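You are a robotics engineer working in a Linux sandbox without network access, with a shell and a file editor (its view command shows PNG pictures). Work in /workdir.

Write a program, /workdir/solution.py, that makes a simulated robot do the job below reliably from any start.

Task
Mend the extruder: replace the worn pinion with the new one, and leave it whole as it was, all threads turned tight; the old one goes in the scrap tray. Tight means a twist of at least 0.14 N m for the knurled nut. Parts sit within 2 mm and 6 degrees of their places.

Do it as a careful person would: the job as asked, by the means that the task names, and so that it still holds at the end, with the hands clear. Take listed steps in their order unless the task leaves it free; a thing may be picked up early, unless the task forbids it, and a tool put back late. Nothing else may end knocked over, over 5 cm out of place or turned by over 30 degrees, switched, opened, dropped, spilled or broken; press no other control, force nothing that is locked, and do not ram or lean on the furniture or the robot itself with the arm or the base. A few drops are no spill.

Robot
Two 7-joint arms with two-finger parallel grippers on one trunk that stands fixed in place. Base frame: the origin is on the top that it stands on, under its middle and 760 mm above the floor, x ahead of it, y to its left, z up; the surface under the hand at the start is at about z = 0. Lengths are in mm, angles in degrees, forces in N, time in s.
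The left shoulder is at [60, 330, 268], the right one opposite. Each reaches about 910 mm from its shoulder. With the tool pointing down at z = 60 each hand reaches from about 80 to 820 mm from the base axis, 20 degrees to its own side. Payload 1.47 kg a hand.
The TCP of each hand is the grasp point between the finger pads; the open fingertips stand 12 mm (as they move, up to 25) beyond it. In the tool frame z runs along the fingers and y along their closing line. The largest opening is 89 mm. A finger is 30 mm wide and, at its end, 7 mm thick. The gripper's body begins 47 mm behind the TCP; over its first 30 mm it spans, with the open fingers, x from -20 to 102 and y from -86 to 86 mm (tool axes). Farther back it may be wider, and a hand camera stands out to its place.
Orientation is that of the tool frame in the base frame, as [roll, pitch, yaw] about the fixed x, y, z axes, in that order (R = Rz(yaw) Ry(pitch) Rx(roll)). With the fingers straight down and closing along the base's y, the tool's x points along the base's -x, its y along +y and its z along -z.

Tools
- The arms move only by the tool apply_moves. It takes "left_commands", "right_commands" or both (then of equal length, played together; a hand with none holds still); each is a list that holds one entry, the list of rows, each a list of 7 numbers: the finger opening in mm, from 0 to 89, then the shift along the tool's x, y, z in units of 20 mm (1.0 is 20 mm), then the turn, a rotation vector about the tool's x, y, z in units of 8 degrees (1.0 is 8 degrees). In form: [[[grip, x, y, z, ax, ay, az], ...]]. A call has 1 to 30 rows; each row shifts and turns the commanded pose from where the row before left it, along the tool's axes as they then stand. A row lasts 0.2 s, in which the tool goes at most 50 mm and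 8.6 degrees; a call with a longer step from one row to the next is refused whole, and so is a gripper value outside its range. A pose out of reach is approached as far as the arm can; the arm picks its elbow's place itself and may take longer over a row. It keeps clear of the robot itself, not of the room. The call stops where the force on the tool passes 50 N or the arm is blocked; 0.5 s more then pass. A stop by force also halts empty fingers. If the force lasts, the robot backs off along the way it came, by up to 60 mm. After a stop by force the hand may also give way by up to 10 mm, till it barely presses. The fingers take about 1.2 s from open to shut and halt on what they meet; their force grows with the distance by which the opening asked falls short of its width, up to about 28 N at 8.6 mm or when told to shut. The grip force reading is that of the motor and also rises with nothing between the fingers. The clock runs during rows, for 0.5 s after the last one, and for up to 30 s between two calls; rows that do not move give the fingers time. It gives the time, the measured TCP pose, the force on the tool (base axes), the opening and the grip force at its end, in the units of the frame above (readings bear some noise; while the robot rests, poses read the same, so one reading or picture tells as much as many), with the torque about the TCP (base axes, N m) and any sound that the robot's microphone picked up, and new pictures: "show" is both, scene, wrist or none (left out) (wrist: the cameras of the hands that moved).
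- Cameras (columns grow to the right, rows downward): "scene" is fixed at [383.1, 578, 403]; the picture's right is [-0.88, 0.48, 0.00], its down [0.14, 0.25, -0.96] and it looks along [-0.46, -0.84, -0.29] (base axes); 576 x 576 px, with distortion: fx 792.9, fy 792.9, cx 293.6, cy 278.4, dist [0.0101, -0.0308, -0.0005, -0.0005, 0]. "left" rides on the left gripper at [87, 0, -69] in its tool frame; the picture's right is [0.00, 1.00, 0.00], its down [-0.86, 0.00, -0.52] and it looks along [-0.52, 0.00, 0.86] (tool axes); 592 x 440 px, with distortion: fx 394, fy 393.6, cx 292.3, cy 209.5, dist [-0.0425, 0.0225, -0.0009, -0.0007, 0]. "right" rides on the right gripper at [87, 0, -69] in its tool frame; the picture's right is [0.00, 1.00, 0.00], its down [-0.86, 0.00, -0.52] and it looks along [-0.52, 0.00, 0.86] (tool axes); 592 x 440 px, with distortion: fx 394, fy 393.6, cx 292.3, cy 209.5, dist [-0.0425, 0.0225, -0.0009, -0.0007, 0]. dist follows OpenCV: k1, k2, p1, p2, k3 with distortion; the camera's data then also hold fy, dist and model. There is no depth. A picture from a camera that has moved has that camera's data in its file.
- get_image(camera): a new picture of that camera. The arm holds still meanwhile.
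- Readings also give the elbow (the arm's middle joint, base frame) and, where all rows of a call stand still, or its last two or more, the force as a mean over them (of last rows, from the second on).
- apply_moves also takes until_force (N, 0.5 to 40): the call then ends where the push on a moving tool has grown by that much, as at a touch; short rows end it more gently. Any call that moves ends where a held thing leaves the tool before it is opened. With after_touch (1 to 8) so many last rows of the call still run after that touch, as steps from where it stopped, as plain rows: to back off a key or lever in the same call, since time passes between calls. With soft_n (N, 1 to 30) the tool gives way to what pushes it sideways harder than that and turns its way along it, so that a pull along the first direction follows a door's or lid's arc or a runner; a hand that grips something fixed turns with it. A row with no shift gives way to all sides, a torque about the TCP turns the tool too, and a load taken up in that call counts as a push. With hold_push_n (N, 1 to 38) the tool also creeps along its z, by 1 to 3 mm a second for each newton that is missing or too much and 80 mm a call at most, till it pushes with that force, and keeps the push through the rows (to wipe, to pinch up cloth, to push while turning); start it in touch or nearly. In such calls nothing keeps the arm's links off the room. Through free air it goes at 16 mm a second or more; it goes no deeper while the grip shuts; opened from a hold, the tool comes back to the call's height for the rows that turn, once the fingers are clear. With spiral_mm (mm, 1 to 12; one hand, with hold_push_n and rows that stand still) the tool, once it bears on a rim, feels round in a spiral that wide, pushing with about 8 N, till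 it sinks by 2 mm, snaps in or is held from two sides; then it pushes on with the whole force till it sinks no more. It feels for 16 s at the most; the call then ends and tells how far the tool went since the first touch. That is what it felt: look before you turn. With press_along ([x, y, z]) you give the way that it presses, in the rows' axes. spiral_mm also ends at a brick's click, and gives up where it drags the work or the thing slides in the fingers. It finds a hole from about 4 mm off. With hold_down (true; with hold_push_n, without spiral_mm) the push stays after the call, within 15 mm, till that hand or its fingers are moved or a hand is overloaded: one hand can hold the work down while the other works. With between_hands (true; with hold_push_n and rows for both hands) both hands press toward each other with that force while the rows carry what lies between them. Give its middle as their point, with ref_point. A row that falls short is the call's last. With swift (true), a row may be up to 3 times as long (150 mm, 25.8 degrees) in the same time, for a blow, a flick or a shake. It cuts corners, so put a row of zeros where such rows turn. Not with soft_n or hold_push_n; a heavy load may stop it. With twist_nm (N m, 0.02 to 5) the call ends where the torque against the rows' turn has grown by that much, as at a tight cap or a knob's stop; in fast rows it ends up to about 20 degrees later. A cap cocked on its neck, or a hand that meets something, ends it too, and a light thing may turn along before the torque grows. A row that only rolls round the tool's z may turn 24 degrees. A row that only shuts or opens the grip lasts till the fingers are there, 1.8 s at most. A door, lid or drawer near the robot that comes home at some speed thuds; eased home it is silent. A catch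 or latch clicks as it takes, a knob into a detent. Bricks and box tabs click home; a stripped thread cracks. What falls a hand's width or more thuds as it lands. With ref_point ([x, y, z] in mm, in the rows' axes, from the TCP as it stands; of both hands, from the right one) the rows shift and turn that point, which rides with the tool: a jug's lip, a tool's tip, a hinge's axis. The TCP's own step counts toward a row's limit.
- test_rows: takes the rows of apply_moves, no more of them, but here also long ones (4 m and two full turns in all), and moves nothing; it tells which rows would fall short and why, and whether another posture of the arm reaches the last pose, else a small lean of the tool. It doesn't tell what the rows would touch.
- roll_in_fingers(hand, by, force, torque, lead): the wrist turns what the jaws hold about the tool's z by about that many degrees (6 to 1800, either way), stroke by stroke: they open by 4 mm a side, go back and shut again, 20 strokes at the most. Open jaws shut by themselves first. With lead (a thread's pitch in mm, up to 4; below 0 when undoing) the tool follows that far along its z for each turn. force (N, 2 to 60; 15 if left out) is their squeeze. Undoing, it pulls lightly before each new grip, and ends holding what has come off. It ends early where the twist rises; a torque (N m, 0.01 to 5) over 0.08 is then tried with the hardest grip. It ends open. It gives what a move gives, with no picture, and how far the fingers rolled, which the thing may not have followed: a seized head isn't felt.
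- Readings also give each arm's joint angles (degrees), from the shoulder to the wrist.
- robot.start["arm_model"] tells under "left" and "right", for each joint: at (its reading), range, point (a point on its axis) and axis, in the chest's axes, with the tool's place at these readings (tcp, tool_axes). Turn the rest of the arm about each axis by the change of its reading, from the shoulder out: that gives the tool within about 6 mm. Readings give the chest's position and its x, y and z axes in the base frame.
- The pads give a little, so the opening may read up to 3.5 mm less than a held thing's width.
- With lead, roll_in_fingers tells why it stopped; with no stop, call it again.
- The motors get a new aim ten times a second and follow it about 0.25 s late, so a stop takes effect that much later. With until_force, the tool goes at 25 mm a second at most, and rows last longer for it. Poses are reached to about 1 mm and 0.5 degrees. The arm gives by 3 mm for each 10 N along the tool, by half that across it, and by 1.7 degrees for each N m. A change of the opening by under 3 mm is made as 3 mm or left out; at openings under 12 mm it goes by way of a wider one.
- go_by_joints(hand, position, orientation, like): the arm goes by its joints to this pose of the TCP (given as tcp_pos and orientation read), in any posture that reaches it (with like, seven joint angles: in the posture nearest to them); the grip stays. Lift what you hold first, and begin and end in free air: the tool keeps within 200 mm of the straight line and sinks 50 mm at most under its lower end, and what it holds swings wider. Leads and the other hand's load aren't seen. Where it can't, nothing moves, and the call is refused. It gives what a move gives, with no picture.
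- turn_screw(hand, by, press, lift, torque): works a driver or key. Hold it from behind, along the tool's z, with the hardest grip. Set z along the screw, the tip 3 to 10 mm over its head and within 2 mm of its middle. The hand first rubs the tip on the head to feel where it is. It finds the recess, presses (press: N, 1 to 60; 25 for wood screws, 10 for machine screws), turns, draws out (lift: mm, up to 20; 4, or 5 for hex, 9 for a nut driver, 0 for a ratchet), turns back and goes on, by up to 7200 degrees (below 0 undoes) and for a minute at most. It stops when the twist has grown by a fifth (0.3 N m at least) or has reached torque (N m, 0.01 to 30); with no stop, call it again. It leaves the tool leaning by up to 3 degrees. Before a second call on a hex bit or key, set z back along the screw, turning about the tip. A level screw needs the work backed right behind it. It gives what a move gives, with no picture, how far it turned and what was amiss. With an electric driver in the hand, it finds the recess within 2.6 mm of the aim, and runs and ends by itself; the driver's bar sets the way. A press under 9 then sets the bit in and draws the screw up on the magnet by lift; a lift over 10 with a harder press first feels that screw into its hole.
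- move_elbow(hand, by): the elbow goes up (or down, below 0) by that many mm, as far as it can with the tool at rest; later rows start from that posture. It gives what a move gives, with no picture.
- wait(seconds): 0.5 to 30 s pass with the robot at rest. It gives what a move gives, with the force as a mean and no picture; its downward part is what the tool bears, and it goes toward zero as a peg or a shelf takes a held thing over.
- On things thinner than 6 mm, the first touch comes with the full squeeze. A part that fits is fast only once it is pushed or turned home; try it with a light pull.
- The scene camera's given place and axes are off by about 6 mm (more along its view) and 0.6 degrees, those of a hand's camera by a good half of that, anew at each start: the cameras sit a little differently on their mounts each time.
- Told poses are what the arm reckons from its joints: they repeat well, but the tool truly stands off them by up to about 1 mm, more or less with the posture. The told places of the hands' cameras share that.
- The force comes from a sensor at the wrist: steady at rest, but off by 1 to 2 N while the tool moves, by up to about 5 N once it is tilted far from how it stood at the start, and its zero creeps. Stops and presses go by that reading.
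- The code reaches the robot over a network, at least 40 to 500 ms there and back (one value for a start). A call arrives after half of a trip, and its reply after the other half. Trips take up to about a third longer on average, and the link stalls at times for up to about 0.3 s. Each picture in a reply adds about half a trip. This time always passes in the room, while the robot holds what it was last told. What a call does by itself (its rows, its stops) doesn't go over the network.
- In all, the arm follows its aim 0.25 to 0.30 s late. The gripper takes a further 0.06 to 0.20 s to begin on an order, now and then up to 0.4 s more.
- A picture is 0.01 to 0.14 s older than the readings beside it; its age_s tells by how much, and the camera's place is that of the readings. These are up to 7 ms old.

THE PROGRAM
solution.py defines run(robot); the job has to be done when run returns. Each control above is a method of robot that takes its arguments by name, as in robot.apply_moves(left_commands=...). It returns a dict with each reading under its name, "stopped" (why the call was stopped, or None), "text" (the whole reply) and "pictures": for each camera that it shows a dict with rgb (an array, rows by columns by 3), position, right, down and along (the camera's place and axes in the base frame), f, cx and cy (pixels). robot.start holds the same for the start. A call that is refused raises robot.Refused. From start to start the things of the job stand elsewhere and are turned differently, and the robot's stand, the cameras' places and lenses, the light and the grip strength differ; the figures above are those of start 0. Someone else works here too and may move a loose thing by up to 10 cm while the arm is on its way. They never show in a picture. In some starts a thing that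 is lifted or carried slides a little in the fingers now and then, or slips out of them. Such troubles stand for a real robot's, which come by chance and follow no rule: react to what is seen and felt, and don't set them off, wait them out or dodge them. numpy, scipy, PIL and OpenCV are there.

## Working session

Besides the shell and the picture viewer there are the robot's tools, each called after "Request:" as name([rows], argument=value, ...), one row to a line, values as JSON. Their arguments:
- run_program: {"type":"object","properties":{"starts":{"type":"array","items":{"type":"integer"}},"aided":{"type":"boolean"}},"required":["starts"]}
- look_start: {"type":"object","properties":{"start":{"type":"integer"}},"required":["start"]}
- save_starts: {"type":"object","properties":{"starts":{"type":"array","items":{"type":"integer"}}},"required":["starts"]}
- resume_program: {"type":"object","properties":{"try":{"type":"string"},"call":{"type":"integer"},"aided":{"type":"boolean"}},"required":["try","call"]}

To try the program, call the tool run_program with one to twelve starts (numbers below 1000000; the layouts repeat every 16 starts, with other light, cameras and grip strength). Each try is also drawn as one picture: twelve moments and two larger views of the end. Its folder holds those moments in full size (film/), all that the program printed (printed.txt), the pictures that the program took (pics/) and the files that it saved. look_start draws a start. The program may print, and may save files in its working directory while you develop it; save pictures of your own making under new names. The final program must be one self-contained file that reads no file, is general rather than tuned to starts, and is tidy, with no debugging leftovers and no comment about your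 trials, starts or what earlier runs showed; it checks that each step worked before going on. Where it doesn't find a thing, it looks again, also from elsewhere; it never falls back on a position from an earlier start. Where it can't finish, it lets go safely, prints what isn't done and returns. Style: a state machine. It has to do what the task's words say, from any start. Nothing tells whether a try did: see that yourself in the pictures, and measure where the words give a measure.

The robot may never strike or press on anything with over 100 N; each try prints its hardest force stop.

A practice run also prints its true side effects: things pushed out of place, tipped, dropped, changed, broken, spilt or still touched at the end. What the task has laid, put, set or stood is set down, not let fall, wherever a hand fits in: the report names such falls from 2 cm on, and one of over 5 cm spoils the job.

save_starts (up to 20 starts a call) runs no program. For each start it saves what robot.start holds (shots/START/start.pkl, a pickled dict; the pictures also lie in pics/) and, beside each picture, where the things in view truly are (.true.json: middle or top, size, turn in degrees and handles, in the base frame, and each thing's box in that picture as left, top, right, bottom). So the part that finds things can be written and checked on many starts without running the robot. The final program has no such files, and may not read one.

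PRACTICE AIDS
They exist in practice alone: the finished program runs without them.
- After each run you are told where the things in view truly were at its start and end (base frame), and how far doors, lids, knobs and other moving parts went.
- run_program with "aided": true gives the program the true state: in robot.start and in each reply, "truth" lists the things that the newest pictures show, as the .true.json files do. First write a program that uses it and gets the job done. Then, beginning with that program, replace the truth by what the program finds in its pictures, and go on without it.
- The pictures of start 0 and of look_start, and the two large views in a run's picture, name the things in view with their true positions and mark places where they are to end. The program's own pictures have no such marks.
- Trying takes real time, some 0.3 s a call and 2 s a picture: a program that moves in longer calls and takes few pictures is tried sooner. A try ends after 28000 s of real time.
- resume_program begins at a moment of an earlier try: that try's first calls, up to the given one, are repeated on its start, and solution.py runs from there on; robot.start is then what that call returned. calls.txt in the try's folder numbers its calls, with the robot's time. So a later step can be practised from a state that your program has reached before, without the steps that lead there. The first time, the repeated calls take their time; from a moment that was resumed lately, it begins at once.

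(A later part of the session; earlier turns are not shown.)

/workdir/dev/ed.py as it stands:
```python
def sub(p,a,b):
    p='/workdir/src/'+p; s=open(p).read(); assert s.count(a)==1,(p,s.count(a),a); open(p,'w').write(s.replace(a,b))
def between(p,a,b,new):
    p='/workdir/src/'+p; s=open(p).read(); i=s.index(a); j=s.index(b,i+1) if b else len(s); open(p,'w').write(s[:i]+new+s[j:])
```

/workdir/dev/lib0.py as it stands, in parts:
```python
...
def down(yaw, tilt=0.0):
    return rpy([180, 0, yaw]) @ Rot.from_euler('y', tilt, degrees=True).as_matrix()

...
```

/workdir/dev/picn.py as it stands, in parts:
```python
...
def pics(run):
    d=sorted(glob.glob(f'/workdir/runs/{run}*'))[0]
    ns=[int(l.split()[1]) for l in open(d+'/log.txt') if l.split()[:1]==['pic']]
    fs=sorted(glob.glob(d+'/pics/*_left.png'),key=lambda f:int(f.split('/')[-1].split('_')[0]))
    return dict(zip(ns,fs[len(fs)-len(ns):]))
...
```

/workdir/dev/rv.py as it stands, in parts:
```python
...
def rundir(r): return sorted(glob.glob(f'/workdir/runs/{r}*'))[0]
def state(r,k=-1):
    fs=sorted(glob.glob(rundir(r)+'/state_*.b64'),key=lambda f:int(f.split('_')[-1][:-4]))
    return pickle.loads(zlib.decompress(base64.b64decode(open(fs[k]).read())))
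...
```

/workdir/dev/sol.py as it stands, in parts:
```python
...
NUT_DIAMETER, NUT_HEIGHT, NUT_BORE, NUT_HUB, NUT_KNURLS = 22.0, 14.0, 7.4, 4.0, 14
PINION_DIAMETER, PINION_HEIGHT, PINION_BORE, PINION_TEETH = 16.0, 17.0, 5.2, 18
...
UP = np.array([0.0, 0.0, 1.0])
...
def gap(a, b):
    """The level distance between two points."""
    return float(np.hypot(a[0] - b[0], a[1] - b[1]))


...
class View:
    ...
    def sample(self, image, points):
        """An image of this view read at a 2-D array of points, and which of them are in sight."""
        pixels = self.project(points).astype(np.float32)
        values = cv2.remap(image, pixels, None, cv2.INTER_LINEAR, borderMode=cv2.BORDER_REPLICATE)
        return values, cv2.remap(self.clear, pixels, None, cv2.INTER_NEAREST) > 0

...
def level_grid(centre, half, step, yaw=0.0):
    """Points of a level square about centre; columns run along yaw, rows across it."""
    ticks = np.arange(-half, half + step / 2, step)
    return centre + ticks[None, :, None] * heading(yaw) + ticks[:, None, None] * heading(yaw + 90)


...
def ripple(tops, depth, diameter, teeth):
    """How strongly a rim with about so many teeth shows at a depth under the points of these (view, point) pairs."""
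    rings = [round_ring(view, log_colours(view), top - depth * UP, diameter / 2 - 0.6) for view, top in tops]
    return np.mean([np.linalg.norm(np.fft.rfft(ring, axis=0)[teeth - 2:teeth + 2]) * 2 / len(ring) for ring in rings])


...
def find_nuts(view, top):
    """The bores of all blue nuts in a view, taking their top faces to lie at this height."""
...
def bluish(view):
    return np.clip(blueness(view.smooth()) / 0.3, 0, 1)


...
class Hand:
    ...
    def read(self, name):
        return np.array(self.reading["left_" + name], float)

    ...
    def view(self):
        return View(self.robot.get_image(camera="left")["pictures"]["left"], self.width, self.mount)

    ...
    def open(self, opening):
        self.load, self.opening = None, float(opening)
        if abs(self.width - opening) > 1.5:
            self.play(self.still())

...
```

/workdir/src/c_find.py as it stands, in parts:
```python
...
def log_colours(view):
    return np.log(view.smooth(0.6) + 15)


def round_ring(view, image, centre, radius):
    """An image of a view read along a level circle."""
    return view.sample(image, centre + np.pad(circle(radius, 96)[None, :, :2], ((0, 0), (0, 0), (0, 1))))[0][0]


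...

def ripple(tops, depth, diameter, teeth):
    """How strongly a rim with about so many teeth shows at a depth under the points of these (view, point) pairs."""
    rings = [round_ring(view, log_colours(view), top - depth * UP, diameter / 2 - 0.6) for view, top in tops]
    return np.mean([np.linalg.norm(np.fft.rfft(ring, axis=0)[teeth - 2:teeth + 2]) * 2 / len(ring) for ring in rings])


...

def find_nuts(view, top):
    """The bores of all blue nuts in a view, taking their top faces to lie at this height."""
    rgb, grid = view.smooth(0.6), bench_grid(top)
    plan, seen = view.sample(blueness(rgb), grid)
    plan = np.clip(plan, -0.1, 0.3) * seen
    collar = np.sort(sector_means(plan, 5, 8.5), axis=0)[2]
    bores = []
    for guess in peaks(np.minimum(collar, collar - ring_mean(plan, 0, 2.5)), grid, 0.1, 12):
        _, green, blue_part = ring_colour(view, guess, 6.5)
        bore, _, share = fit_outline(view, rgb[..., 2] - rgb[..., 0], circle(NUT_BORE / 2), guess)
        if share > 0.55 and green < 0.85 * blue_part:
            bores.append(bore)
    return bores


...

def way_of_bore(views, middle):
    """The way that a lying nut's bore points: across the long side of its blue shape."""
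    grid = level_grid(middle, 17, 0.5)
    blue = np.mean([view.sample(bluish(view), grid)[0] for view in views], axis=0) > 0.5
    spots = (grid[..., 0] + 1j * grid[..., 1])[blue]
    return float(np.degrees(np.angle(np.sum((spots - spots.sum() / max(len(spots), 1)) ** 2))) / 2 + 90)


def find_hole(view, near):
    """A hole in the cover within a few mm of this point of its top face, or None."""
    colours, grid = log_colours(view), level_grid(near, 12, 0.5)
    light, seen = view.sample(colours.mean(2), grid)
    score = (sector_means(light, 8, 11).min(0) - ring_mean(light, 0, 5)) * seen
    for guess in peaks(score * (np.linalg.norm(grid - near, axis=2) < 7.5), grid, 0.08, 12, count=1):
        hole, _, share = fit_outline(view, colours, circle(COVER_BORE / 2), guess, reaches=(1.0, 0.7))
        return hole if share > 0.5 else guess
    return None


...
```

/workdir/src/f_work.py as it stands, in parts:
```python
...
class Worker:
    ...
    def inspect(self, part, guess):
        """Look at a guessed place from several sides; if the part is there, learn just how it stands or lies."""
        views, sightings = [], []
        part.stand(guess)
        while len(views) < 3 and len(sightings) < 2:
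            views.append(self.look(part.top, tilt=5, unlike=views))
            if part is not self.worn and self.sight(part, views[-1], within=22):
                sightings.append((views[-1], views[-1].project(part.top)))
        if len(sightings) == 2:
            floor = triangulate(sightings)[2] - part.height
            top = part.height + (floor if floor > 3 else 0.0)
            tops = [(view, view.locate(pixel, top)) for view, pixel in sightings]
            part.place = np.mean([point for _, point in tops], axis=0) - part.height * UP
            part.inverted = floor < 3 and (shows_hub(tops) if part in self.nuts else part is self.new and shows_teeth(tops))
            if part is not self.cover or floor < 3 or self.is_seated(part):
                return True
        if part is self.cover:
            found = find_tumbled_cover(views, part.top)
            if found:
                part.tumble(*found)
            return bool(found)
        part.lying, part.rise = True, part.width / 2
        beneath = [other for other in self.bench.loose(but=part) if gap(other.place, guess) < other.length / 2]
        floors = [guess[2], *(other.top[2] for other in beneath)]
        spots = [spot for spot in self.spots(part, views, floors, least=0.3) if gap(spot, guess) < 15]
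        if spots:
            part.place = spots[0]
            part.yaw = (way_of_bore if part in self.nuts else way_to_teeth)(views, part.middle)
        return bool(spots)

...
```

Request:
run_program(starts=[142,150,137], aided=true)

```text
start 142: the program ran to its end; ended at 544 s after 370 calls; force stops 0; side effects: none; picture: runs/036_start142/film.png
truly, at the start (base frame, mm): pinion middle [47.0, -60.0, 9.0], turned 45.0 degrees; extruder cover middle [132.0, -23.0, 72.0], turned -90.0 degrees; knurled nut middle [132.0, 7.0, 83.0], turned -90.0 degrees; knurled nut middle [132.0, -53.0, 83.0], turned -90.0 degrees; worn pinion middle [132.0, -20.0, 59.0], turned -90.0 degrees; scrap top [78.0, -147.0, 4.0], turned -60.0 degrees; small monitor power switch middle [565.0, 145.0, 109.0], turned to -12.0 degrees (shut -12.0, open 12.0); bench power supply power switch middle [398.0, -300.0, 64.0], turned to -12.0 degrees (shut -12.0, open 12.0); charger front sprung contact middle [485.0, -63.0, 32.0], slid to -0.0 (shut 0.0, open 7.0); charger rear sprung contact middle [525.0, -63.0, 32.0], slid to -0.0 (shut 0.0, open 7.0); test cradle clamp middle [300.0, -193.0, 87.0], turned to 105.0 degrees (shut 0.0, open 105.0); bench power supply volts dial middle [394.0, -238.0, 62.0], turned to 0.0 degrees (shut 0.0, open 270.0); drill charging dock middle [485.0, 45.0, 12.0], turned -90.0 degrees; cell charger test button middle [440.0, -125.0, 38.0], slid to -0.0 (shut 0.0, open 3.0); bench power supply middle [481.0, -260.0, 75.0], turned -90.0 degrees; red banana plug middle [343.0, -280.0, 33.0], turned -90.0 degrees
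truly, at the end (base frame, mm): pinion middle [47.0, -60.0, 9.0], turned 45.0 degrees; extruder cover middle [132.0, -23.0, 72.0], turned -89.0 degrees; knurled nut middle [202.0, -28.0, 7.0], turned 19.0 degrees; knurled nut middle [180.0, -104.0, 7.0], turned -73.0 degrees; worn pinion middle [132.0, -20.0, 59.0], turned -89.0 degrees; scrap top [78.0, -147.0, 4.0], turned -60.0 degrees; lithium cell middle [248.0, -81.0, 9.0], turned -85.0 degrees; flux brush middle [215.0, -160.0, 10.0], turned -90.0 degrees; extruder body middle [132.0, -23.0, 45.0], turned -89.0 degrees; lithium cell middle [311.0, -91.0, 9.0], turned -85.0 degrees; test cradle clamp middle [300.0, -193.0, 87.0], turned to 105.0 degrees (shut 0.0, open 105.0); driver board middle [255.0, 40.0, 4.0], turned -82.0 degrees; scrap tray middle [78.0, -147.0, 11.0], turned -60.0 degrees; plywood tag middle [345.0, 30.0, 3.0], turned -96.0 degrees; black test lead middle [362.0, -199.0, 15.0]; black banana plug middle [343.0, -240.0, 33.0], turned -90.0 degrees
truly, parts that move: small monitor power switch turns from -12 (shut) to 12 (open) degrees: -12 at the start, -12 to -12 on the way, -12 at the end; bench power supply power switch turns from -12 (shut) to 12 (open) degrees: -12 at the start, -12 to -12 on the way, -12 at the end; charger front sprung contact slides from 0 (shut) to 7 (open) mm: -0 at the start, -0 to -0 on the way, -0 at the end; charger rear sprung contact slides from 0 (shut) to 7 (open) mm: -0 at the start, -0 to -0 on the way, -0 at the end; test cradle clamp turns from 0 (shut) to 105 (open) degrees: 105 at the start, 105 to 105 on the way, 105 at the end; bench power supply volts dial turns from 0 (shut) to 270 (open) degrees: 0 at the start, 0 to 0 on the way, 0 at the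 end; cell charger test button slides from 0 (shut) to 3 (open) mm: -0 at the start, -0 to -0 on the way, -0 at the end; cell charger power switch turns from -12 (shut) to 12 (open) degrees: -12 at the start, -12 to -12 on the way, -12 at the end

start 150: the program ran to its end; ended at 631 s after 328 calls; force stops 0; side effects: none; picture: runs/036_start150/film.png
truly, at the start (base frame, mm): idler roller middle [132.0, -36.0, 58.0], turned -90.0 degrees; pinion middle [53.0, 137.0, 9.0], turned -105.0 degrees; extruder cover middle [132.0, -23.0, 72.0], turned -90.0 degrees; knurled nut middle [132.0, 7.0, 83.0], turned -90.0 degrees; knurled nut middle [132.0, -53.0, 83.0], turned -90.0 degrees; worn pinion middle [132.0, -20.0, 59.0], turned -90.0 degrees; scrap top [114.0, -146.0, 4.0], turned -70.0 degrees; test cradle clamp middle [300.0, -193.0, 87.0], turned to 105.0 degrees (shut 0.0, open 105.0); small monitor power switch middle [565.0, 145.0, 109.0], turned to -12.0 degrees (shut -12.0, open 12.0); soldering station power switch middle [310.0, 196.0, 59.0], turned to -12.0 degrees (shut -12.0, open 12.0); bench power supply volts dial middle [394.0, -238.0, 62.0], turned to 0.0 degrees (shut 0.0, open 270.0); bench power supply power switch middle [398.0, -300.0, 64.0], turned to -12.0 degrees (shut -12.0, open 12.0); soldering station middle [374.0, 240.0, 45.0], turned -90.0 degrees; solder reel middle [262.0, 140.0, 36.0], turned -90.0 degrees; bench power supply middle [481.0, -260.0, 75.0], turned -90.0 degrees; black banana plug middle [343.0, -240.0, 33.0], turned -90.0 degrees
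truly, at the end (base frame, mm): idler roller middle [132.0, -37.0, 58.0], turned -89.0 degrees; pinion middle [53.0, 137.0, 9.0], turned -105.0 degrees; extruder cover middle [132.0, -23.0, 72.0], turned -90.0 degrees; knurled nut middle [198.0, 33.0, 7.0], turned 46.0 degrees; knurled nut middle [205.0, -33.0, 7.0], turned -152.0 degrees; worn pinion middle [132.0, -20.0, 59.0], turned -90.0 degrees; scrap top [114.0, -146.0, 4.0], turned -70.0 degrees; lithium cell middle [248.0, -81.0, 9.0], turned -85.0 degrees; extruder body middle [132.0, -23.0, 45.0], turned -90.0 degrees; flux brush middle [215.0, -160.0, 10.0], turned -90.0 degrees; lithium cell middle [311.0, -91.0, 9.0], turned -85.0 degrees; scrap tray middle [114.0, -146.0, 11.0], turned -70.0 degrees; test cradle clamp middle [300.0, -193.0, 87.0], turned to 105.0 degrees (shut 0.0, open 105.0); driver board middle [255.0, 40.0, 4.0], turned -82.0 degrees; plywood tag middle [345.0, 30.0, 3.0], turned -96.0 degrees; black test lead middle [362.0, -199.0, 15.0]
truly, parts that move: test cradle clamp turns from 0 (shut) to 105 (open) degrees: 105 at the start, 105 to 105 on the way, 105 at the end; small monitor power switch turns from -12 (shut) to 12 (open) degrees: -12 at the start, -12 to -12 on the way, -12 at the end; soldering station power switch turns from -12 (shut) to 12 (open) degrees: -12 at the start, -12 to -12 on the way, -12 at the end; bench power supply volts dial turns from 0 (shut) to 270 (open) degrees: 0 at the start, 0 to 0 on the way, 0 at the end; bench power supply power switch turns from -12 (shut) to 12 (open) degrees: -12 at the start, -12 to -12 on the way, -12 at the end; soldering station heat dial turns from 0 (shut) to 180 (open) degrees: 0 at the start, 0 to 0 on the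 way, 0 at the end; charger front sprung contact slides from 0 (shut) to 7 (open) mm: -0 at the start, -0 to -0 on the way, -0 at the end; cell charger test button slides from 0 (shut) to 3 (open) mm: -0 at the start, -0 to -0 on the way, -0 at the end
Setback while trying to take off the cover: the arm does not reach a pose

start 137: the program ran to its end; ended at 1266 s after 1323 calls; force stops 0; side effects: none; picture: runs/036_start137/film.png
truly, at the start (base frame, mm): idler roller middle [132.0, -36.0, 58.0], turned -90.0 degrees; extruder cover middle [132.0, -23.0, 72.0], turned -90.0 degrees; knurled nut middle [132.0, 7.0, 83.0], turned -90.0 degrees; knurled nut middle [132.0, -53.0, 83.0], turned -90.0 degrees; worn pinion middle [132.0, -20.0, 59.0], turned -90.0 degrees; scrap top [95.0, -167.0, 4.0], turned -136.0 degrees; small monitor power switch middle [565.0, 145.0, 109.0], turned to -12.0 degrees (shut -12.0, open 12.0); soldering station power switch middle [310.0, 196.0, 59.0], turned to -12.0 degrees (shut -12.0, open 12.0); plywood tag middle [345.0, 30.0, 3.0], turned -96.0 degrees; test cradle clamp middle [300.0, -193.0, 87.0], turned to 105.0 degrees (shut 0.0, open 105.0); charger front sprung contact middle [485.0, -63.0, 32.0], slid to -0.0 (shut 0.0, open 7.0); bench power supply power switch middle [398.0, -300.0, 64.0], turned to -12.0 degrees (shut -12.0, open 12.0); drill charging dock middle [485.0, 45.0, 12.0], turned -90.0 degrees; bench power supply volts dial middle [394.0, -238.0, 62.0], turned to 0.0 degrees (shut 0.0, open 270.0); solder reel middle [262.0, 140.0, 36.0], turned -90.0 degrees; cell charger test button middle [440.0, -125.0, 38.0], slid to -0.0 (shut 0.0, open 3.0)
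truly, at the end (base frame, mm): idler roller middle [132.0, -36.0, 58.0], turned -90.0 degrees; pinion middle [161.0, 97.0, 9.0], turned -98.0 degrees; extruder cover middle [132.0, -23.0, 72.0], turned -89.0 degrees; knurled nut middle [157.0, -110.0, 7.0], turned -72.0 degrees; knurled nut middle [190.0, 44.0, 7.0], turned -76.0 degrees; worn pinion middle [132.0, -20.0, 59.0], turned -89.0 degrees; scrap top [95.0, -167.0, 4.0], turned -136.0 degrees; extruder body middle [132.0, -23.0, 45.0], turned -89.0 degrees; driver board middle [255.0, 40.0, 4.0], turned -82.0 degrees; lithium cell middle [248.0, -81.0, 9.0], turned -85.0 degrees; solder reel middle [262.0, 140.0, 36.0], turned -90.0 degrees; lithium cell middle [311.0, -91.0, 9.0], turned -85.0 degrees; plywood tag middle [345.0, 30.0, 3.0], turned -96.0 degrees; flux brush middle [215.0, -160.0, 10.0], turned -90.0 degrees; scrap tray middle [95.0, -167.0, 11.0], turned -136.0 degrees; test cradle clamp middle [300.0, -193.0, 87.0], turned to 105.0 degrees (shut 0.0, open 105.0)
truly, parts that move: small monitor power switch turns from -12 (shut) to 12 (open) degrees: -12 at the start, -12 to -12 on the way, -12 at the end; soldering station power switch turns from -12 (shut) to 12 (open) degrees: -12 at the start, -12 to -12 on the way, -12 at the end; test cradle clamp turns from 0 (shut) to 105 (open) degrees: 105 at the start, 105 to 105 on the way, 105 at the end; charger front sprung contact slides from 0 (shut) to 7 (open) mm: -0 at the start, -0 to -0 on the way, -0 at the end; bench power supply power switch turns from -12 (shut) to 12 (open) degrees: -12 at the start, -12 to -12 on the way, -12 at the end; bench power supply volts dial turns from 0 (shut) to 270 (open) degrees: 0 at the start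, 0 to 0 on the way, 0 at the end; cell charger test button slides from 0 (shut) to 3 (open) mm: -0 at the start, -0 to -0 on the way, -0 at the end; charger rear sprung contact slides from 0 (shut) to 7 (open) mm: -0 at the start, -0 to -0 on the way, -0 at the end
Setback while trying to take off the cover: the hand was stopped on its way: stopped in row 10 (left hand): the arm was blocked (arm near the robot's body); the commanded pose is now the measured one
Setback while trying to take off the cover: the hand was stopped on its way: stopped in row 12 (left hand): the arm was blocked (arm near the robot's body); the commanded pose is now the measured one
Setback while trying to take off the cover: the nut slipped out of the fingers
Setback while trying to retrieve a part that is not in its place: the hand was stopped on its way: stopped in row 7 (left hand): the force on the tool changed by as much as was asked; the commanded pose now lies on the row's line, as far along as the tool got
```

```bash
cd /workdir; for r in 142 150 137; do echo == $r; grep -n "^##\|^!!\|  pick <\|  lower <" runs/036_start$r/log.txt | cut -c1-170 | awk 'NR>2' | head -70; done
```

```text
== 142
188:## EXTRA
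198:## BEFORE False False
215:  pick <nut [197.9  31.2  -0. ] 140.2 hold [-10.8  -0.2  21.4]> -> P([205.2  31.8  29.8] -180 45)
222:  lower <nut [ 172.2 -146.3    0. ] 155.0 hold [-10.8  -0.2  21.4]> P([ 156.1 -150.3   31.5] -165 -20) [P([205.2  31.6 110. ] -180 45) P([ 144.5 -153.4  110. ] -165 -
232:## AFTER True False 154.96733298592875
250:  pick <nut [ 187.6 -141.1   -0. ] 155.0 hold [-11.    0.3  21.3]> -> P([ 180.2 -140.5   29.8] 0 45)
257:  lower <nut [ 170.1 -108.8    0. ] 19.8 hold [-11.    0.3  21.3]> P([ 158.7 -120.7   31.3] -135 -20) [P([ 179.8 -140.1   60. ] 0 45) P([ 150.3 -129.2   64.2] -135 -2
269:## AFTER False False 19.790515645786286
280:## BEFORE False False
298:  pick <nut [174.3 -98.3  -0. ] 19.8 hold [-11.    0.1  19.7]> -> P([181.  -96.5  29.8] -165 45)
306:  lower <nut [ 172.5 -105.8    0. ] 64.8 hold [-11.    0.1  19.7]> P([ 164.6 -118.8   29.8] -120 -20) [P([181.1 -97.3  50. ] -165 45) P([ 158.6 -129.2   62.7] -120 -2
318:## AFTER False False 64.8269411172275
329:## BEFORE False False
347:  pick <nut [183.8 -93.7   0. ] 64.8 hold [-11.   -0.2  21.1]> -> P([190.7 -91.1  29.8] -165 45)
354:  lower <nut [ 169.9 -109.3    0. ] 94.6 hold [-11.   -0.2  21.1]> P([ 158.5 -120.2   31.1] -135 -20) [P([190.6 -91.6  50. ] -165 45) P([ 150.  -128.7   64. ] -135 -2
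369:## AFTER False True 51.30469070740121
385:  pick <nut [ 168.9 -117.9   -0. ] 51.3 lying hold [-0.3 -0.  16.1]> -> P([ 169.  -118.    26.5] -129 0)
392:  lower <nut [281.1 -30.3   0. ] 30.2 lying hold [-0.3 -0.  16.1]> P([280.7 -30.2  27.1] -150 0) [P([ 168.5 -118.    80. ] -129 0) P([280.7 -30.2  80. ] -150 0) P([28
406:## AFTER False True 30.717997508658264
422:  pick <nut [280.8 -30.6   0. ] 30.7 lying hold [-8.6  0.  17.8]> -> P([274.9 -34.6  29.8] 31 45)
429:  lower <nut [ 173.4 -104.     0. ] 0.1 lying hold [-8.6  0.  17.8]> P([ 185.2 -104.    28.8] -0 -20) [P([275.4 -34.1  80. ] 31 45) P([ 197.2 -104.    80. ] -0 -20) P
439:## AFTER False False 0.08395952307936483
== 150
187:## EXTRA
198:## BEFORE False False
216:  pick <nut [201.1 -22.3  -0. ] 110.0 hold [-11.4   0.1  20.9]> -> P([208.  -24.7  29.8] -195 45)
223:  lower <nut [214.4 -29.9   0. ] 290.2 hold [-11.4   0.1  20.9]> P([230.2 -34.5  30.8] -15 -20) [P([207.8 -24.4  80. ] -195 45) P([241.8 -37.6  80. ] -15 -20) P([241.
233:## AFTER False False 290.1604341363991
243:## BEFORE False False
261:  pick <nut [198.1 -22.6   0. ] 290.2 hold [-11.7   0.   21.3]> -> P([205.1 -21.8  29.8] -180 45)
268:  lower <nut [216.5 -29.1   0. ] 440.1 hold [-11.7   0.   21.3]> P([230.8 -37.1  31. ] -30 -20) [P([205.4 -22.4  80. ] -180 45) P([241.2 -43.1  80. ] -30 -20) P([241.
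284:## AFTER False True 149.32435070710702
290:!! pick OutOfReach('the arm does not reach a pose')
294:## EXTRA
309:## BEFORE False True
325:  pick <nut [222.  -31.9   0. ] 151.0 lying hold [-8.3 -0.  17.7]> -> P([228.2 -35.4  29.8] -209 45)
333:  lower <nut [214.8 -30.6   0. ] 344.8 lying hold [-8.3 -0.  17.7]> P([226.4 -33.6  28.9] -15 -20) [P([228.1 -35.5  80. ] -209 45) P([238.  -36.7  80. ] -15 -20) P([2
343:## AFTER False False 344.8022304024963
353:## BEFORE False False
370:  pick <nut [220.1 -31.3   0. ] 344.8 hold [-11.4  -0.1  21.3]> -> P([226.3 -34.8  29.8] -210 45)
378:  lower <nut [213.9 -29.3   0. ] 539.7 hold [-11.4  -0.1  21.3]> P([230.3 -34.8  31.2] -15 -20) [P([225.9 -34.7  80. ] -210 45) P([241.9 -37.9  80. ] -15 -20) P([241.
388:## AFTER False False 539.7389443853605
398:## BEFORE False False
416:  pick <nut [196.8 -20.7  -0. ] 539.7 hold [-10.1  -0.1  21.5]> -> P([204.1 -21.4  29.8] -180 45)
423:  lower <nut [214.4 -31.    0. ] 705.0 hold [-10.1  -0.1  21.5]> P([229.2 -34.5  31.8] -15 -20) [P([204.4 -20.8  80. ] -180 45) P([240.8 -37.6  80. ] -15 -20) P([240.
433:## AFTER False False 704.9702270771861
== 137
190:## EXTRA
201:## BEFORE False False
218:  pick <nut [193.9  40.2   0. ] 139.8 hold [-11.5  -0.2  22.1]> -> P([201.1  39.2  29.8] -195 45)
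225:  lower <nut [207.7 108.3   0. ] 139.6 hold [-11.5  -0.2  22.1]> P([191.3 112.9  31.8] -195 -20) [P([201.2  38.6  50. ] -195 45) P([179.8 116.   64.7] -195 -20) P([17
235:## AFTER False False 139.64555922715127
247:## BEFORE False False
265:  pick <nut [227.5  98.4  -0. ] 139.6 hold [-11.3   0.3  21.2]> -> P([220.5  95.8  29.8] 30 45)
272:  lower <nut [188.9  54.5   0. ] 199.9 hold [-11.3   0.3  21.2]> P([188.7  71.9  31.1] 90 -20) [P([221.   94.9  50. ] 30 45) P([188.7  83.9  64. ] 90 -20) P([188.7  8
288:## AFTER False True 91.46719060764286
304:  pick <nut [189.4  62.   -0. ] 91.5 lying hold [-0.3  0.  15.7]> -> P([190.   62.   26.5] 91 0)
311:  lower <nut [291.1 -25.8   0. ] 29.8 lying hold [-0.3  0.  15.7]> P([291.2 -25.9  26.7] 30 0) [P([189.3  62.2  90. ] 92 -0) P([291.2 -25.9  90. ] 30 0) P([291.2 -25.
326:## AFTER False True 30.236542329353554
343:  pick <nut [290.9 -25.8   0. ] 30.2 lying hold [-8.7  0.  18. ]> -> P([284.9 -29.6  29.8] 30 45)
350:  lower <nut [189.1  55.8   0. ] 90.3 lying hold [-8.7  0.  18. ]> P([189.   68.4  29. ] 90 -20) [P([285.2 -29.1 100. ] 30 45) P([189.   80.4 100. ] 90 -20) P([189.  
361:## AFTER True False 90.29693541511602
379:  pick <nut [189.2  66.4  -0. ] 90.3 hold [ 0.7  0.4 20.3]> -> P([188.8  66.5  27. ] 90 0)
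386:  lower <nut [194.2  42.2   0. ] 30.0 hold [ 0.7  0.4 20.3]> P([194.2  42.   27.3] 30 0) [P([188.8  65.9  40. ] 90 -0) P([194.2  42.   62.3] 30 0) P([194.2  42.   62.
397:## AFTER True False 29.99710994493988
401:!! pick Blocked("the hand was stopped on its way: stopped in row 10 (left hand): the arm was blocked (arm near the robot's body); the commanded pose is now the measur
405:## EXTRA
419:## BEFORE True False
423:!! pick Blocked("the hand was stopped on its way: stopped in row 12 (left hand): the arm was blocked (arm near the robot's body); the commanded pose is now the measur
427:## EXTRA
441:## BEFORE True False
458:  pick <nut [193.6  42.    0. ] 30.0 hold [-11.3   0.1  21.2]> -> P([194.2  49.2  29.8] -90 45)
461:!! lower Slipped('the nut slipped out of the fingers')
494:!! pick Blocked("the hand was stopped on its way: stopped in row 7 (left hand): the force on the tool changed by as much as was asked; the commanded pose now lies on 
495:!! on_retrieve Blocked("the hand was stopped on its way: stopped in row 7 (left hand): the force on the tool changed by as much as was asked; the commanded pose now l
499:## EXTRA
512:## BEFORE True False
529:  pick <nut [185.3 -19.   -0. ] 90.1 hold [-10.5   0.3  19.8]> -> P([195.6 -19.5  27. ] 0 0)
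536:  lower <nut [197.   41.7   0. ] 105.2 hold [-10.5   0.3  19.8]> P([207.1  45.   26.8] 15 0) [P([195.8 -18.8  40. ] 0 0) P([207.1  45.   61.8] 15 0) P([207.1  45.   6
547:## AFTER True False 105.1810665384253
565:  pick <nut [197.3  41.4  -0. ] 105.2 hold [-10.9  -0.2  21.1]> -> P([196.5  48.4  29.8] -90 45)
573:  lower <nut [188.7  55.3   0. ] 285.1 hold [-10.9  -0.2  21.1]> P([189.2  71.5  31.1] 90 -20) [P([197.5  48.7 140. ] -90 45) P([190.   0. 160.] -0 10) P([189.2  83.4
590:## AFTER False True 88.15388320392074
605:  pick <nut [183.9  59.   -0. ] 88.2 lying hold [-0.5  0.  15.5]> -> P([184.   59.   26.5] 88 0)
612:  lower <nut [291.4 -25.9   0. ] 30.0 lying hold [-0.5  0.  15.5]> P([291.5 -25.7  26.5] 30 0) [P([184.7  59.3  90. ] 88 0) P([291.5 -25.7  90. ] 30 0) P([291.5 -25.7
627:## AFTER False True 23.959133226976917
643:  pick <nut [289.9 -22.8  -0. ] 24.0 lying hold [-8.5  0.  18.1]> -> P([283.5 -25.9  29.8] 24 45)
650:  lower <nut [188.8  55.4   0. ] 90.0 lying hold [-8.5  0.  18.1]> P([189.   68.2  29.2] 90 -20) [P([283.7 -25.2 100. ] 24 45) P([189.   80.2 100. ] 90 -20) P([189.  
661:## AFTER False False 89.9800492444434
674:## BEFORE False False
692:  pick <nut [190.3  60.4  -0. ] 90.0 hold [ 1.2  0.2 20. ]> -> P([190.1  60.   27. ] 75 0)
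699:  lower <nut [195.3  41.9   0. ] 44.6 hold [ 1.2  0.2 20. ]> P([193.8  41.5  27. ] 30 0) [P([189.   59.3  40. ] 75 -0) P([193.8  41.5  62. ] 30 0) P([193.8  41.5  62.
711:## AFTER False False 44.57987471142958
723:## BEFORE False False
741:  pick <nut [195.   41.3  -0. ] 44.6 hold [-11.2   0.3  20.9]> -> P([195.2  48.5  29.8] -90 45)
749:  lower <nut [188.9  55.    0. ] 224.8 hold [-11.2   0.3  20.9]> P([188.7  71.7  30.8] 90 -20) [P([195.1  48.6 140. ] -90 45) P([190.   0. 160.] -0 10) P([188.7  83.7
760:## AFTER False False 224.7894008440883
```

```bash
cd /workdir && cat > dev/t_hub.py <<'E'
import sys; sys.path.insert(0,'/workdir/dev')
from t_flip import *
def inspections(r):
    d=rundir(r); T=open(d+'/log.txt').read().split('\n'); P=pics(r); m=state(r)['mount']; w=89; out=[]; cur=[]
    for i,l in enumerate(T):
        s=l.split()
        if s and s[0].isdigit() and ' w ' in l: w=float(l.split(' w ')[1].split()[0])
        if s[:1]==['pic']: cur.append((int(s[1]),w,l))
        if l.startswith('  inspect <nut') and l.endswith('True'):
            p=np.array(re.search(r'\[([^\]]*)\]',l).group(1).split(),float); yaw=float(l.split(']')[1].split()[0]); ly='lying' in l
            use=cur[-3:] if ly else cur[-2:]
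            tr=[(mm.group(2),mm.group(3)) for c in use for mm in re.finditer(r'knurle(\[[^\]]*\])(-?\d+)/(\d+)',c[2]) if gap(eval(mm.group(1)),p)<5]
            nxt=next((x for x in T[i+1:i+3] if x.startswith('##')),'')
            out.append(dict(run=r,line=i,p=p,yaw=yaw,lying=ly,views=[(P[c[0]],c[1],m) for c in use],truth=tr[:1],note=nxt))
    return out
if __name__=='__main__':
    rows=[]
    for r in ('036_start142','036_start150','036_start137','033_start128','033_start141','033_start143'):
        for x in inspections(r):
            if r[:3]=='036': print(r[-3:],x['line'],x['p'],x['truth'],x['note'][:22],round(x['yaw']) if x['lying'] else '')
            if x['lying']:
                vs=[view(*v) for v in x['views']]
                rows.append(np.vstack([v.sample(v.rgb,level_grid(x['p']+11*UP,18,0.3,x['yaw']))[0] for v in vs]))
    Image.fromarray(np.hstack(rows[:14]).astype(np.uint8)).save('/tmp/m.png'); print(len(rows))
E
python3 dev/t_hub.py; sed -n '455,462p' runs/036_start137/log.txt | cut -c1-330
```

```text
142 196 [198.1  31.4   0. ] [('48', '0')] ## BEFORE False False 
142 230 [ 187.5 -140.5    0. ] [('60', '0')] ## AFTER True False 15 
142 267 [174.3 -98.5   0. ] [('-59', '0')] ## AFTER False False 1 
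142 278 [174.4 -98.6   0. ] [('-59', '0')] ## BEFORE False False 
142 316 [184.  -93.3   0. ] [('-19', '0')] ## AFTER False False 6 
142 327 [184.  -93.3   0. ] [('-19', '0')] ## BEFORE False False 
142 367 [ 169. -117.    0.] [('-42', '90')] ## AFTER False True 51 51
142 404 [281. -30.   0.] [('-60', '90')] ## AFTER False True 30 31
142 437 [ 180.  -104.2    0. ] [('-73', '0')] ## AFTER False False 0 
150 196 [201.1 -22.8   0. ] [('17', '0')] ## BEFORE False False 
150 231 [198.3 -21.9   0. ] [('-143', '0')] ## AFTER False False 2 
150 241 [198.3 -21.7   0. ] [('-143', '0')] ## BEFORE False False 
150 282 [222. -33.   0.] [('59', '90')] ## AFTER False True 14 149
150 307 [222. -33.   0.] [('59', '90')] ## BEFORE False True 151
150 341 [220.3 -31.6   0. ] [('-151', '0')] ## AFTER False False 3 
150 351 [220.3 -31.5   0. ] [('-151', '0')] ## BEFORE False False 
150 386 [197.1 -21.6   0. ] [('37', '0')] ## AFTER False False 5 
150 396 [197.2 -21.5   0. ] [('37', '0')] ## BEFORE False False 
150 431 [204.9 -32.8   0. ] [('-152', '0')] ## AFTER False False 7 
137 199 [194.2  40.8   0. ] [('49', '0')] ## BEFORE False False 
137 233 [226.4  99.2   0. ] [('66', '0')] ## AFTER False False 1 
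137 245 [226.5  99.1   0. ] [('66', '0')] ## BEFORE False False 
137 286 [190.  61.   0.] [('178', '90')] ## AFTER False True 91 92
137 324 [291. -26.   0.] [('120', '90')] ## AFTER False True 30 30
137 359 [188.8  66.2   0. ] [] ## AFTER True False 90 
137 395 [193.9  42.2   0. ] [('171', '180')] ## AFTER True False 29 
137 417 [193.8  42.3   0. ] [('171', '180')] ## BEFORE True False 
137 439 [193.9  42.1   0. ] [('171', '180')] ## BEFORE True False 
137 487 [184.4 -19.5   0. ] []  
137 510 [184.  -19.2   0. ] [] ## BEFORE True False 
137 545 [196.1  41.7   0. ] [('63', '180')] ## AFTER True False 10 
137 588 [184.  59.   0.] [('176', '90')] ## AFTER False True 88 88
137 625 [290. -23.   0.] [('120', '90')] ## AFTER False True 23 24
137 659 [189.8  60.    0. ] [('155', '0')] ## AFTER False False 8 
137 672 [189.8  60.    0. ] [('155', '0')] ## BEFORE False False 
137 709 [194.8  41.7   0. ] [('109', '0')] ## AFTER False False 4 
137 721 [194.9  41.6   0. ] [('109', '0')] ## BEFORE False False 
137 758 [189.7  43.8   0. ] [('-76', '0')] ## AFTER False False 2 
15
  sight <nut [193.6  42.    0. ] 30.0 hold [-11.4  -0.   21.1]>  -> True
  check_hold <nut [193.6  42.    0. ] 30.0 hold [-11.3   0.1  21.2]> -> 0.13
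    545 722.2  3 [194.1, 49.1, 41.3] [-179.9, -44.8, -90.1] F [-1.3, 0.3, -0.7] Tz 0.13 w 21.6 J7 -167.6   
  pick <nut [193.6  42.    0. ] 30.0 hold [-11.3   0.1  21.2]> -> P([194.2  49.2  29.8] -90 45)
  choose [144] 32.00 35 <nut [193.6  42.    0. ] 30.0 hold [-11.3   0.1  21.2]>  -> [P([188.9  71.9  31.1] 90 -20) [P([194.1  49.1 140. ] -90 45) P([190.   0. 160.] -0 10) P([188.9  83.9 140. ] 90 -20)]]
    548 725.5 T2 30 [192.5, 33.9, 146.5] [180.0, -34.2, -62.3] F [-1.3, -0.2, -0.8] Tz 0.1 w 0.0 J7 -122.4  {'heard': 'thud'} stopped in row 9 (left hand): the held thing left the tool; the commanded pose is now the measured one
!! lower Slipped('the nut slipped out of the fingers')
== on_recover call 548 t 725.5
```

View /tmp/m.png

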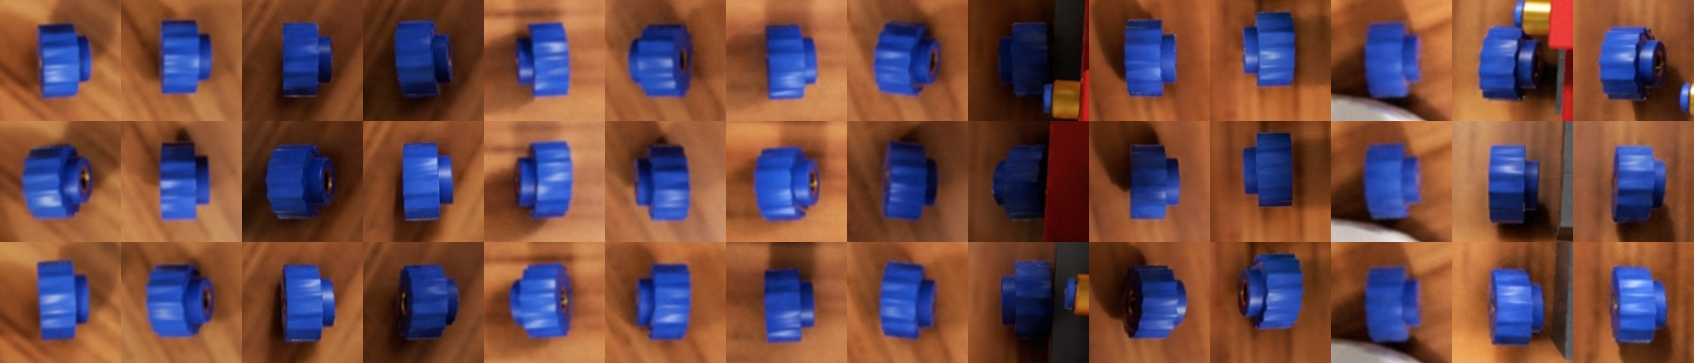

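```bash
cd /workdir && cat > dev/t_hub2.py <<'E'
import sys; sys.path.insert(0,'/workdir/dev')
from t_hub import *
k=0; rows=[]
for r in ('036_start142','036_start150','036_start137','033_start128','033_start141','033_start143'):
    for x in inspections(r):
        vs=[view(*v) for v in x['views']]
        if x['lying']:
            k+=1
            grid=level_grid(x['p']+11*UP,17,0.5); out=[]
            for f in (np.mean,np.min):
                blue=f([v.sample(bluish(v),grid)[0] for v in vs],axis=0)>0.5
                s=(grid[...,0]+1j*grid[...,1])[blue]; s=s-s.mean()
                t=s*np.exp(-1j*np.radians(x['yaw']))
                out.append('%.1f %.1f'%(np.mean(t.real**3), -np.mean(t.real*t.imag**2)))
            print(k,r,round(x['yaw']),out)
        elif r[:3]=='036':
            tops=[]
            for v in vs:
                f=[n for n in find_nuts(v,14) if gap(n,x['p'])<8]
                if f: tops.append((v,f[0]))
            a=[(ripple([t],4,22,14),ripple([t],0,22,14)) for t in tops]
            print('   ',x['line'],x['truth'],np.round(a,2).tolist(), round(sum(q[0] for q in a)/sum(q[1] for q in a),2))
            if x['line']==230: Image.fromarray(np.hstack([v.sample(v.rgb,level_grid(t,22,0.1))[0] for v,t in tops]).astype(np.uint8)).save('/tmp/m.png')
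E
python3 dev/t_hub2.py
```

```text
    196 [('48', '0')] [[0.25999999046325684, 0.3100000023841858], [0.20000000298023224, 0.27000001072883606]] 0.77
    230 [('60', '0')] [[0.2199999988079071, 0.28999999165534973], [0.23000000417232513, 0.27000001072883606]] 0.81
    267 [('-59', '0')] [[0.20999999344348907, 0.28999999165534973], [0.17000000178813934, 0.25]] 0.71
    278 [('-59', '0')] [[0.17000000178813934, 0.25], [0.18000000715255737, 0.25999999046325684]] 0.68
    316 [('-19', '0')] [[0.1599999964237213, 0.25999999046325684], [0.23000000417232513, 0.27000001072883606]] 0.73
    327 [('-19', '0')] [[0.18000000715255737, 0.25999999046325684], [0.1899999976158142, 0.2800000011920929]] 0.68
1 036_start142 51 ['8.6 23.3', '5.1 13.2']
2 036_start142 31 ['8.9 22.4', '7.6 18.5']
    437 [('-73', '0')] [[0.23999999463558197, 0.2800000011920929], [0.20000000298023224, 0.28999999165534973]] 0.77
    196 [('17', '0')] [[0.28999999165534973, 0.49000000953674316], [0.18000000715255737, 0.38999998569488525]] 0.54
    231 [('-143', '0')] [[0.3199999928474426, 0.5199999809265137], [0.18000000715255737, 0.36000001430511475]] 0.57
    241 [('-143', '0')] [[0.2199999988079071, 0.36000001430511475], [0.3400000035762787, 0.5600000023841858]] 0.61
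3 036_start150 149 ['10.4 27.3', '7.1 21.4']
4 036_start150 151 ['9.8 25.7', '7.1 30.9']
    341 [('-151', '0')] [[0.3100000023841858, 0.47999998927116394], [0.14000000059604645, 0.36000001430511475]] 0.54
    351 [('-151', '0')] [[0.15000000596046448, 0.36000001430511475], [0.3400000035762787, 0.5099999904632568]] 0.56
    386 [('37', '0')] [[0.3499999940395355, 0.5699999928474426], [0.2800000011920929, 0.49000000953674316]] 0.6
    396 [('37', '0')] [[0.3100000023841858, 0.49000000953674316], [0.3499999940395355, 0.5799999833106995]] 0.62
    431 [('-152', '0')] [[0.28999999165534973, 0.3499999940395355], [0.25, 0.4399999976158142]] 0.68
    199 [('49', '0')] [[0.28999999165534973, 0.38999998569488525], [0.1599999964237213, 0.23999999463558197]] 0.71
    233 [('66', '0')] [[0.28999999165534973, 0.3400000035762787], [0.20000000298023224, 0.2800000011920929]] 0.78
    245 [('66', '0')] [[0.23000000417232513, 0.2800000011920929], [0.2800000011920929, 0.4099999964237213]] 0.74
5 036_start137 92 ['-7.5 -16.7', '-6.9 -29.0']
6 036_start137 30 ['-8.3 -16.9', '-5.8 -24.4']
    359 [] [[0.3100000023841858, 0.23999999463558197], [0.27000001072883606, 0.15000000596046448]] 1.52
    395 [('171', '180')] [[0.30000001192092896, 0.27000001072883606], [0.3100000023841858, 0.20000000298023224]] 1.3
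    417 [('171', '180')] [[0.36000001430511475, 0.1599999964237213], [0.3100000023841858, 0.1899999976158142]] 1.9
    439 [('171', '180')] [[0.3499999940395355, 0.1599999964237213], [0.30000001192092896, 0.1899999976158142]] 1.84
    487 [] [[0.23999999463558197, 0.23999999463558197], [0.25999999046325684, 0.25999999046325684]] 1.0
    510 [] [[0.23000000417232513, 0.23999999463558197], [0.25999999046325684, 0.18000000715255737]] 1.16
    545 [('63', '180')] [[0.28999999165534973, 0.20999999344348907], [0.4300000071525574, 0.1899999976158142]] 1.79
7 036_start137 88 ['7.5 19.1', '6.1 19.6']
8 036_start137 24 ['6.8 13.0', '5.3 21.6']
    659 [('155', '0')] [[0.27000001072883606, 0.3100000023841858], [0.14000000059604645, 0.23000000417232513]] 0.76
    672 [('155', '0')] [[0.25, 0.28999999165534973], [0.15000000596046448, 0.23000000417232513]] 0.77
    709 [('109', '0')] [[0.12999999523162842, 0.25999999046325684], [0.3100000023841858, 0.4000000059604645]] 0.67
    721 [('109', '0')] [[0.14000000059604645, 0.27000001072883606], [0.3400000035762787, 0.4099999964237213]] 0.7
    758 [('-76', '0')] [[0.27000001072883606, 0.3199999928474426], [0.15000000596046448, 0.25]] 0.73
9 033_start128 177 ['-9.1 -24.6', '-6.8 -27.8']
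10 033_start128 14 ['9.3 25.4', '5.5 32.6']
11 033_start128 1 ['-8.4 -18.4', '-6.5 -15.9']
12 033_start141 112 ['7.4 14.4', '7.7 13.9']
13 033_start143 178 ['7.2 19.0', '7.0 24.1']
14 033_start143 180 ['10.2 32.8', '6.6 23.8']
15 033_start143 66 ['-7.1 44.5', '-5.4 -17.7']
```

View /tmp/m.png

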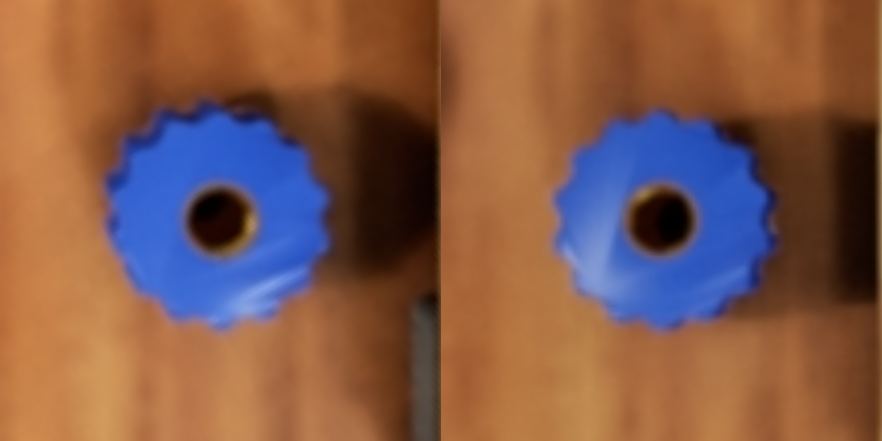

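```bash
cd /workdir && cat > dev/t_hub3.py <<'E'
import sys; sys.path.insert(0,'/workdir/dev')
from t_hub import *
D=[]
for r in ('036_start142','036_start150','036_start137','033_start138','033_start139','033_start143'):
    for x in inspections(r):
        if x['lying'] or x['p'][2]>1: continue
        vs=[view(*v) for v in x['views']]; tops=[]
        for v in vs:
            f=[n for n in find_nuts(v,14) if gap(n,x['p'])<8]
            if f: tops.append((v,f[0]))
        if len(tops)==2: D.append((not x['truth'] or x['truth'][0][1]=='180',{(d,dia):ripple(tops,d,dia,14) for d in (-4,-2,0,4,6,8) for dia in (21.4,22,22.6)}))
for dia in (21.4,22,22.6):
  for a,b in ((0,4),(-2,6),(-4,8),(0,6),(-2,4),(0,8)):
    inv=np.sort([d[b,dia]/d[a,dia] for i,d in D if i]); up=np.sort([d[b,dia]/d[a,dia] for i,d in D if not i])
    print(dia,a,b,len(inv),len(up),inv[:3].round(2),up[-3:].round(2),round(inv[0]/up[-1],2))
E
python3 dev/t_hub3.py
```

```text
21.4 0 4 12 30 [0.9 0.9 1. ] [1. 1. 1.] 0.82
21.4 -2 6 12 30 [0.9 0.9 1. ] [1.2 1.2 1.2] 0.72
21.4 -4 8 12 30 [1.  1.  1.1] [1.6 1.8 1.8] 0.54
21.4 0 6 12 30 [0.8 0.8 0.8] [0.9 0.9 0.9] 0.82
21.4 -2 4 12 30 [0.9 1.1 1.1] [1.3 1.3 1.4] 0.66
21.4 0 8 12 30 [0.7 0.7 0.8] [1. 1. 1.] 0.64
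22 0 4 12 30 [1.  1.1 1.2] [0.8 0.8 0.8] 1.23
22 -2 6 12 30 [1.1 1.2 1.2] [1. 1. 1.] 1.05
22 -4 8 12 30 [1.2 1.3 1.4] [1.6 1.6 1.7] 0.71
22 0 6 12 30 [0.9 0.9 1. ] [0.8 0.8 0.8] 1.17
22 -2 4 12 30 [1.2 1.4 1.5] [1. 1. 1.] 1.18
22 0 8 12 30 [0.8 0.9 0.9] [0.8 0.8 0.8] 1.02
22.6 0 4 12 30 [1.2 1.3 1.4] [0.8 0.8 0.8] 1.4
22.6 -2 6 12 30 [1.3 1.5 1.5] [0.9 0.9 0.9] 1.53
22.6 -4 8 12 30 [1.4 1.5 1.6] [1.4 1.4 1.6] 0.88
22.6 0 6 12 30 [1.1 1.1 1.2] [0.8 0.8 0.8] 1.43
22.6 -2 4 12 30 [1.4 1.5 1.8] [0.9 0.9 0.9] 1.57
22.6 0 8 12 30 [0.9 0.9 0.9] [0.7 0.7 0.7] 1.18
```

```bash
cd /workdir && cat > /tmp/e.py <<'E'
import sys; sys.path.insert(0,'/workdir/dev')
from ed import *
between('c_find.py','def ripple(','def find_nuts(','''def ripple(tops, depth, radius, teeth):
    """How strongly a rim with about so many teeth shows at a depth under the points of these (view, point) pairs."""
    rings = [round_ring(view, log_colours(view), top - depth * UP, radius) for view, top in tops]
    return np.mean([np.linalg.norm(np.fft.rfft(ring, axis=0)[teeth - 2:teeth + 2]) * 2 / len(ring) for ring in rings])


def shows_teeth(tops):
    """Whether a standing pinion has its toothed end upward."""
    return ripple(tops, 0, PINION_DIAMETER / 2 - 0.6, PINION_TEETH) > 0.07


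def shows_hub(tops):
    """Whether a standing nut has its hub upward, so that its knurls begin lower down."""
    upper, lower = (ripple(tops, depth, NUT_DIAMETER / 2 - 0.3, NUT_KNURLS) for depth in (0, NUT_HUB))
    return lower > upper


''')
between('c_find.py','def way_of_bore(','def find_hole(','''def way_to_hub(views, middle):
    """The way that a lying nut's hub points: across the long side of its blue shape, toward the narrow end."""
    grid = level_grid(middle, 17, 0.5)
    blue = np.mean([view.sample(bluish(view), grid)[0] for view in views], axis=0) > 0.5
    spots = (grid[..., 0] + 1j * grid[..., 1])[blue]
    spots -= spots.sum() / max(len(spots), 1)
    bore = np.angle(np.sum(spots ** 2)) / 2 + np.pi / 2
    return float(np.degrees(bore) - 180 * (np.sum((spots * np.exp(-1j * bore)).real ** 3) < 0))


''')
sub('f_work.py','way_of_bore','way_to_hub')
sub('f_work.py','''            part.inverted = floor < 3 and (shows_hub(tops) if part in self.nuts else part is self.new and shows_teeth(tops))
''','''            if part is not self.cover and floor < 3:
                part.inverted = (shows_hub if part in self.nuts else shows_teeth)(tops)
''')
E
python3 /tmp/e.py; cat dev/h_drop.tpl; cat dev/drops.py | head -30
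```

```text
import random
print = lambda *a, **k: _log.write(" ".join(map(str, a)) + "\n") and _log.flush()
MOST_SETBACKS = 13
TIME_ALLOWED = 4000
DROPS = {}
_rng = random.Random(None)
def _drop(self, part):
    hand = self.hand
    key = part.name
    if not hasattr(self, '_seeded'):
        self._seeded = True; _rng.seed(int(abs(hand.mount.sum()) * 1e6) + __SEED__); DROPS.update(__DROPS__)
    if DROPS.get(key, 0) <= 0: return
    for _ in range(30):
        far = _rng.random() < 0.4
        off = np.array([_rng.uniform(-10, 70), _rng.uniform(-90, 90), 0]) if far else np.array([_rng.uniform(-20, 40), _rng.uniform(-45, 45), 0])
        goal = Pose(at_height(self.bench.extruder[0] + off, _rng.uniform(122, 132)), _rng.uniform(-170, 60))
        start = Pose(goal.place + 30 * heading(_rng.uniform(0, 360)), goal.yaw + _rng.uniform(-25, 25))
        way = self.route(start, [goal])
        if way: break
    else: return
    DROPS[key] -= 1
    hand.move(*way)
    rows = hand.rows_through([goal], 8, 7.5)
    rows = [rows[0]] + [[hand.width + 9, *r[1:]] for r in rows[1:]]
    hand.load = None; hand.play(rows + hand.still(2, hand.width + 9)); hand.play(hand.still(1, 0)); hand.load = part
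    LOG('## DROP', key, 'at', hand.pose.place, 't', hand.robot.t)
    raise Slipped(f"the {key} slipped out of the fingers (hook)")
_slide, _tray = Repair.slide_on, Repair.over_tray
def slide_on(self, part, *a):
    _drop(self, part); return _slide(self, part, *a)
def over_tray(self, part):
    _drop(self, part); return _tray(self, part)
Repair.slide_on, Repair.over_tray = slide_on, over_tray
"""summary of drops: drops.py RUNPREFIX"""
import sys,glob,re
for d in sorted(glob.glob(f'/workdir/runs/{sys.argv[1]}*')):
    print(d.split('/')[-1]); key=None; n=0
    for l in open(d+'/log.txt'):
        w=l.split()
        if not w: continue
        if w[0].isdigit(): n=int(w[0]); t=w[1]
        if w[0]=='##':
            key={'cover':'cover','nut':'knurle','new':'pinion','worn':'wornp'}[w[2]]; print(f'\n  call {n} t {t} DROP {w[2]}',end=' '); last=None
        elif key and w[0]=='pic':
            tr=' '.join(x for x in w[2:] if x.startswith(key))
            if tr and last is None: print(tr,end=' '); last=tr
        elif key and w[0]=='!!' and 'hook' not in l and w[1].startswith('on_'): print(f'\n      !!{n}',' '.join(w[1:])[:110],end=' ')
        elif key and w[0] in('inspect',): print('I'+('+' if w[-1]=='True' else '-')+('L' if 'lying' in l else ''),end=' ')
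        elif key and w[0] in('close_on','close_on_tumbled'): print(('T' if 'tumbled' in w[0] else 'C')+('+' if w[-1]=='True' else '-'),end=' ')
        elif key and w[0]=='slide_on': print('S'+('+' if w[-1]=='True' else '-'),end=' '); key=None if w[-1]=='True' else key
        elif key and w[0]=='on_scrap_worn': key=None
    print()
```

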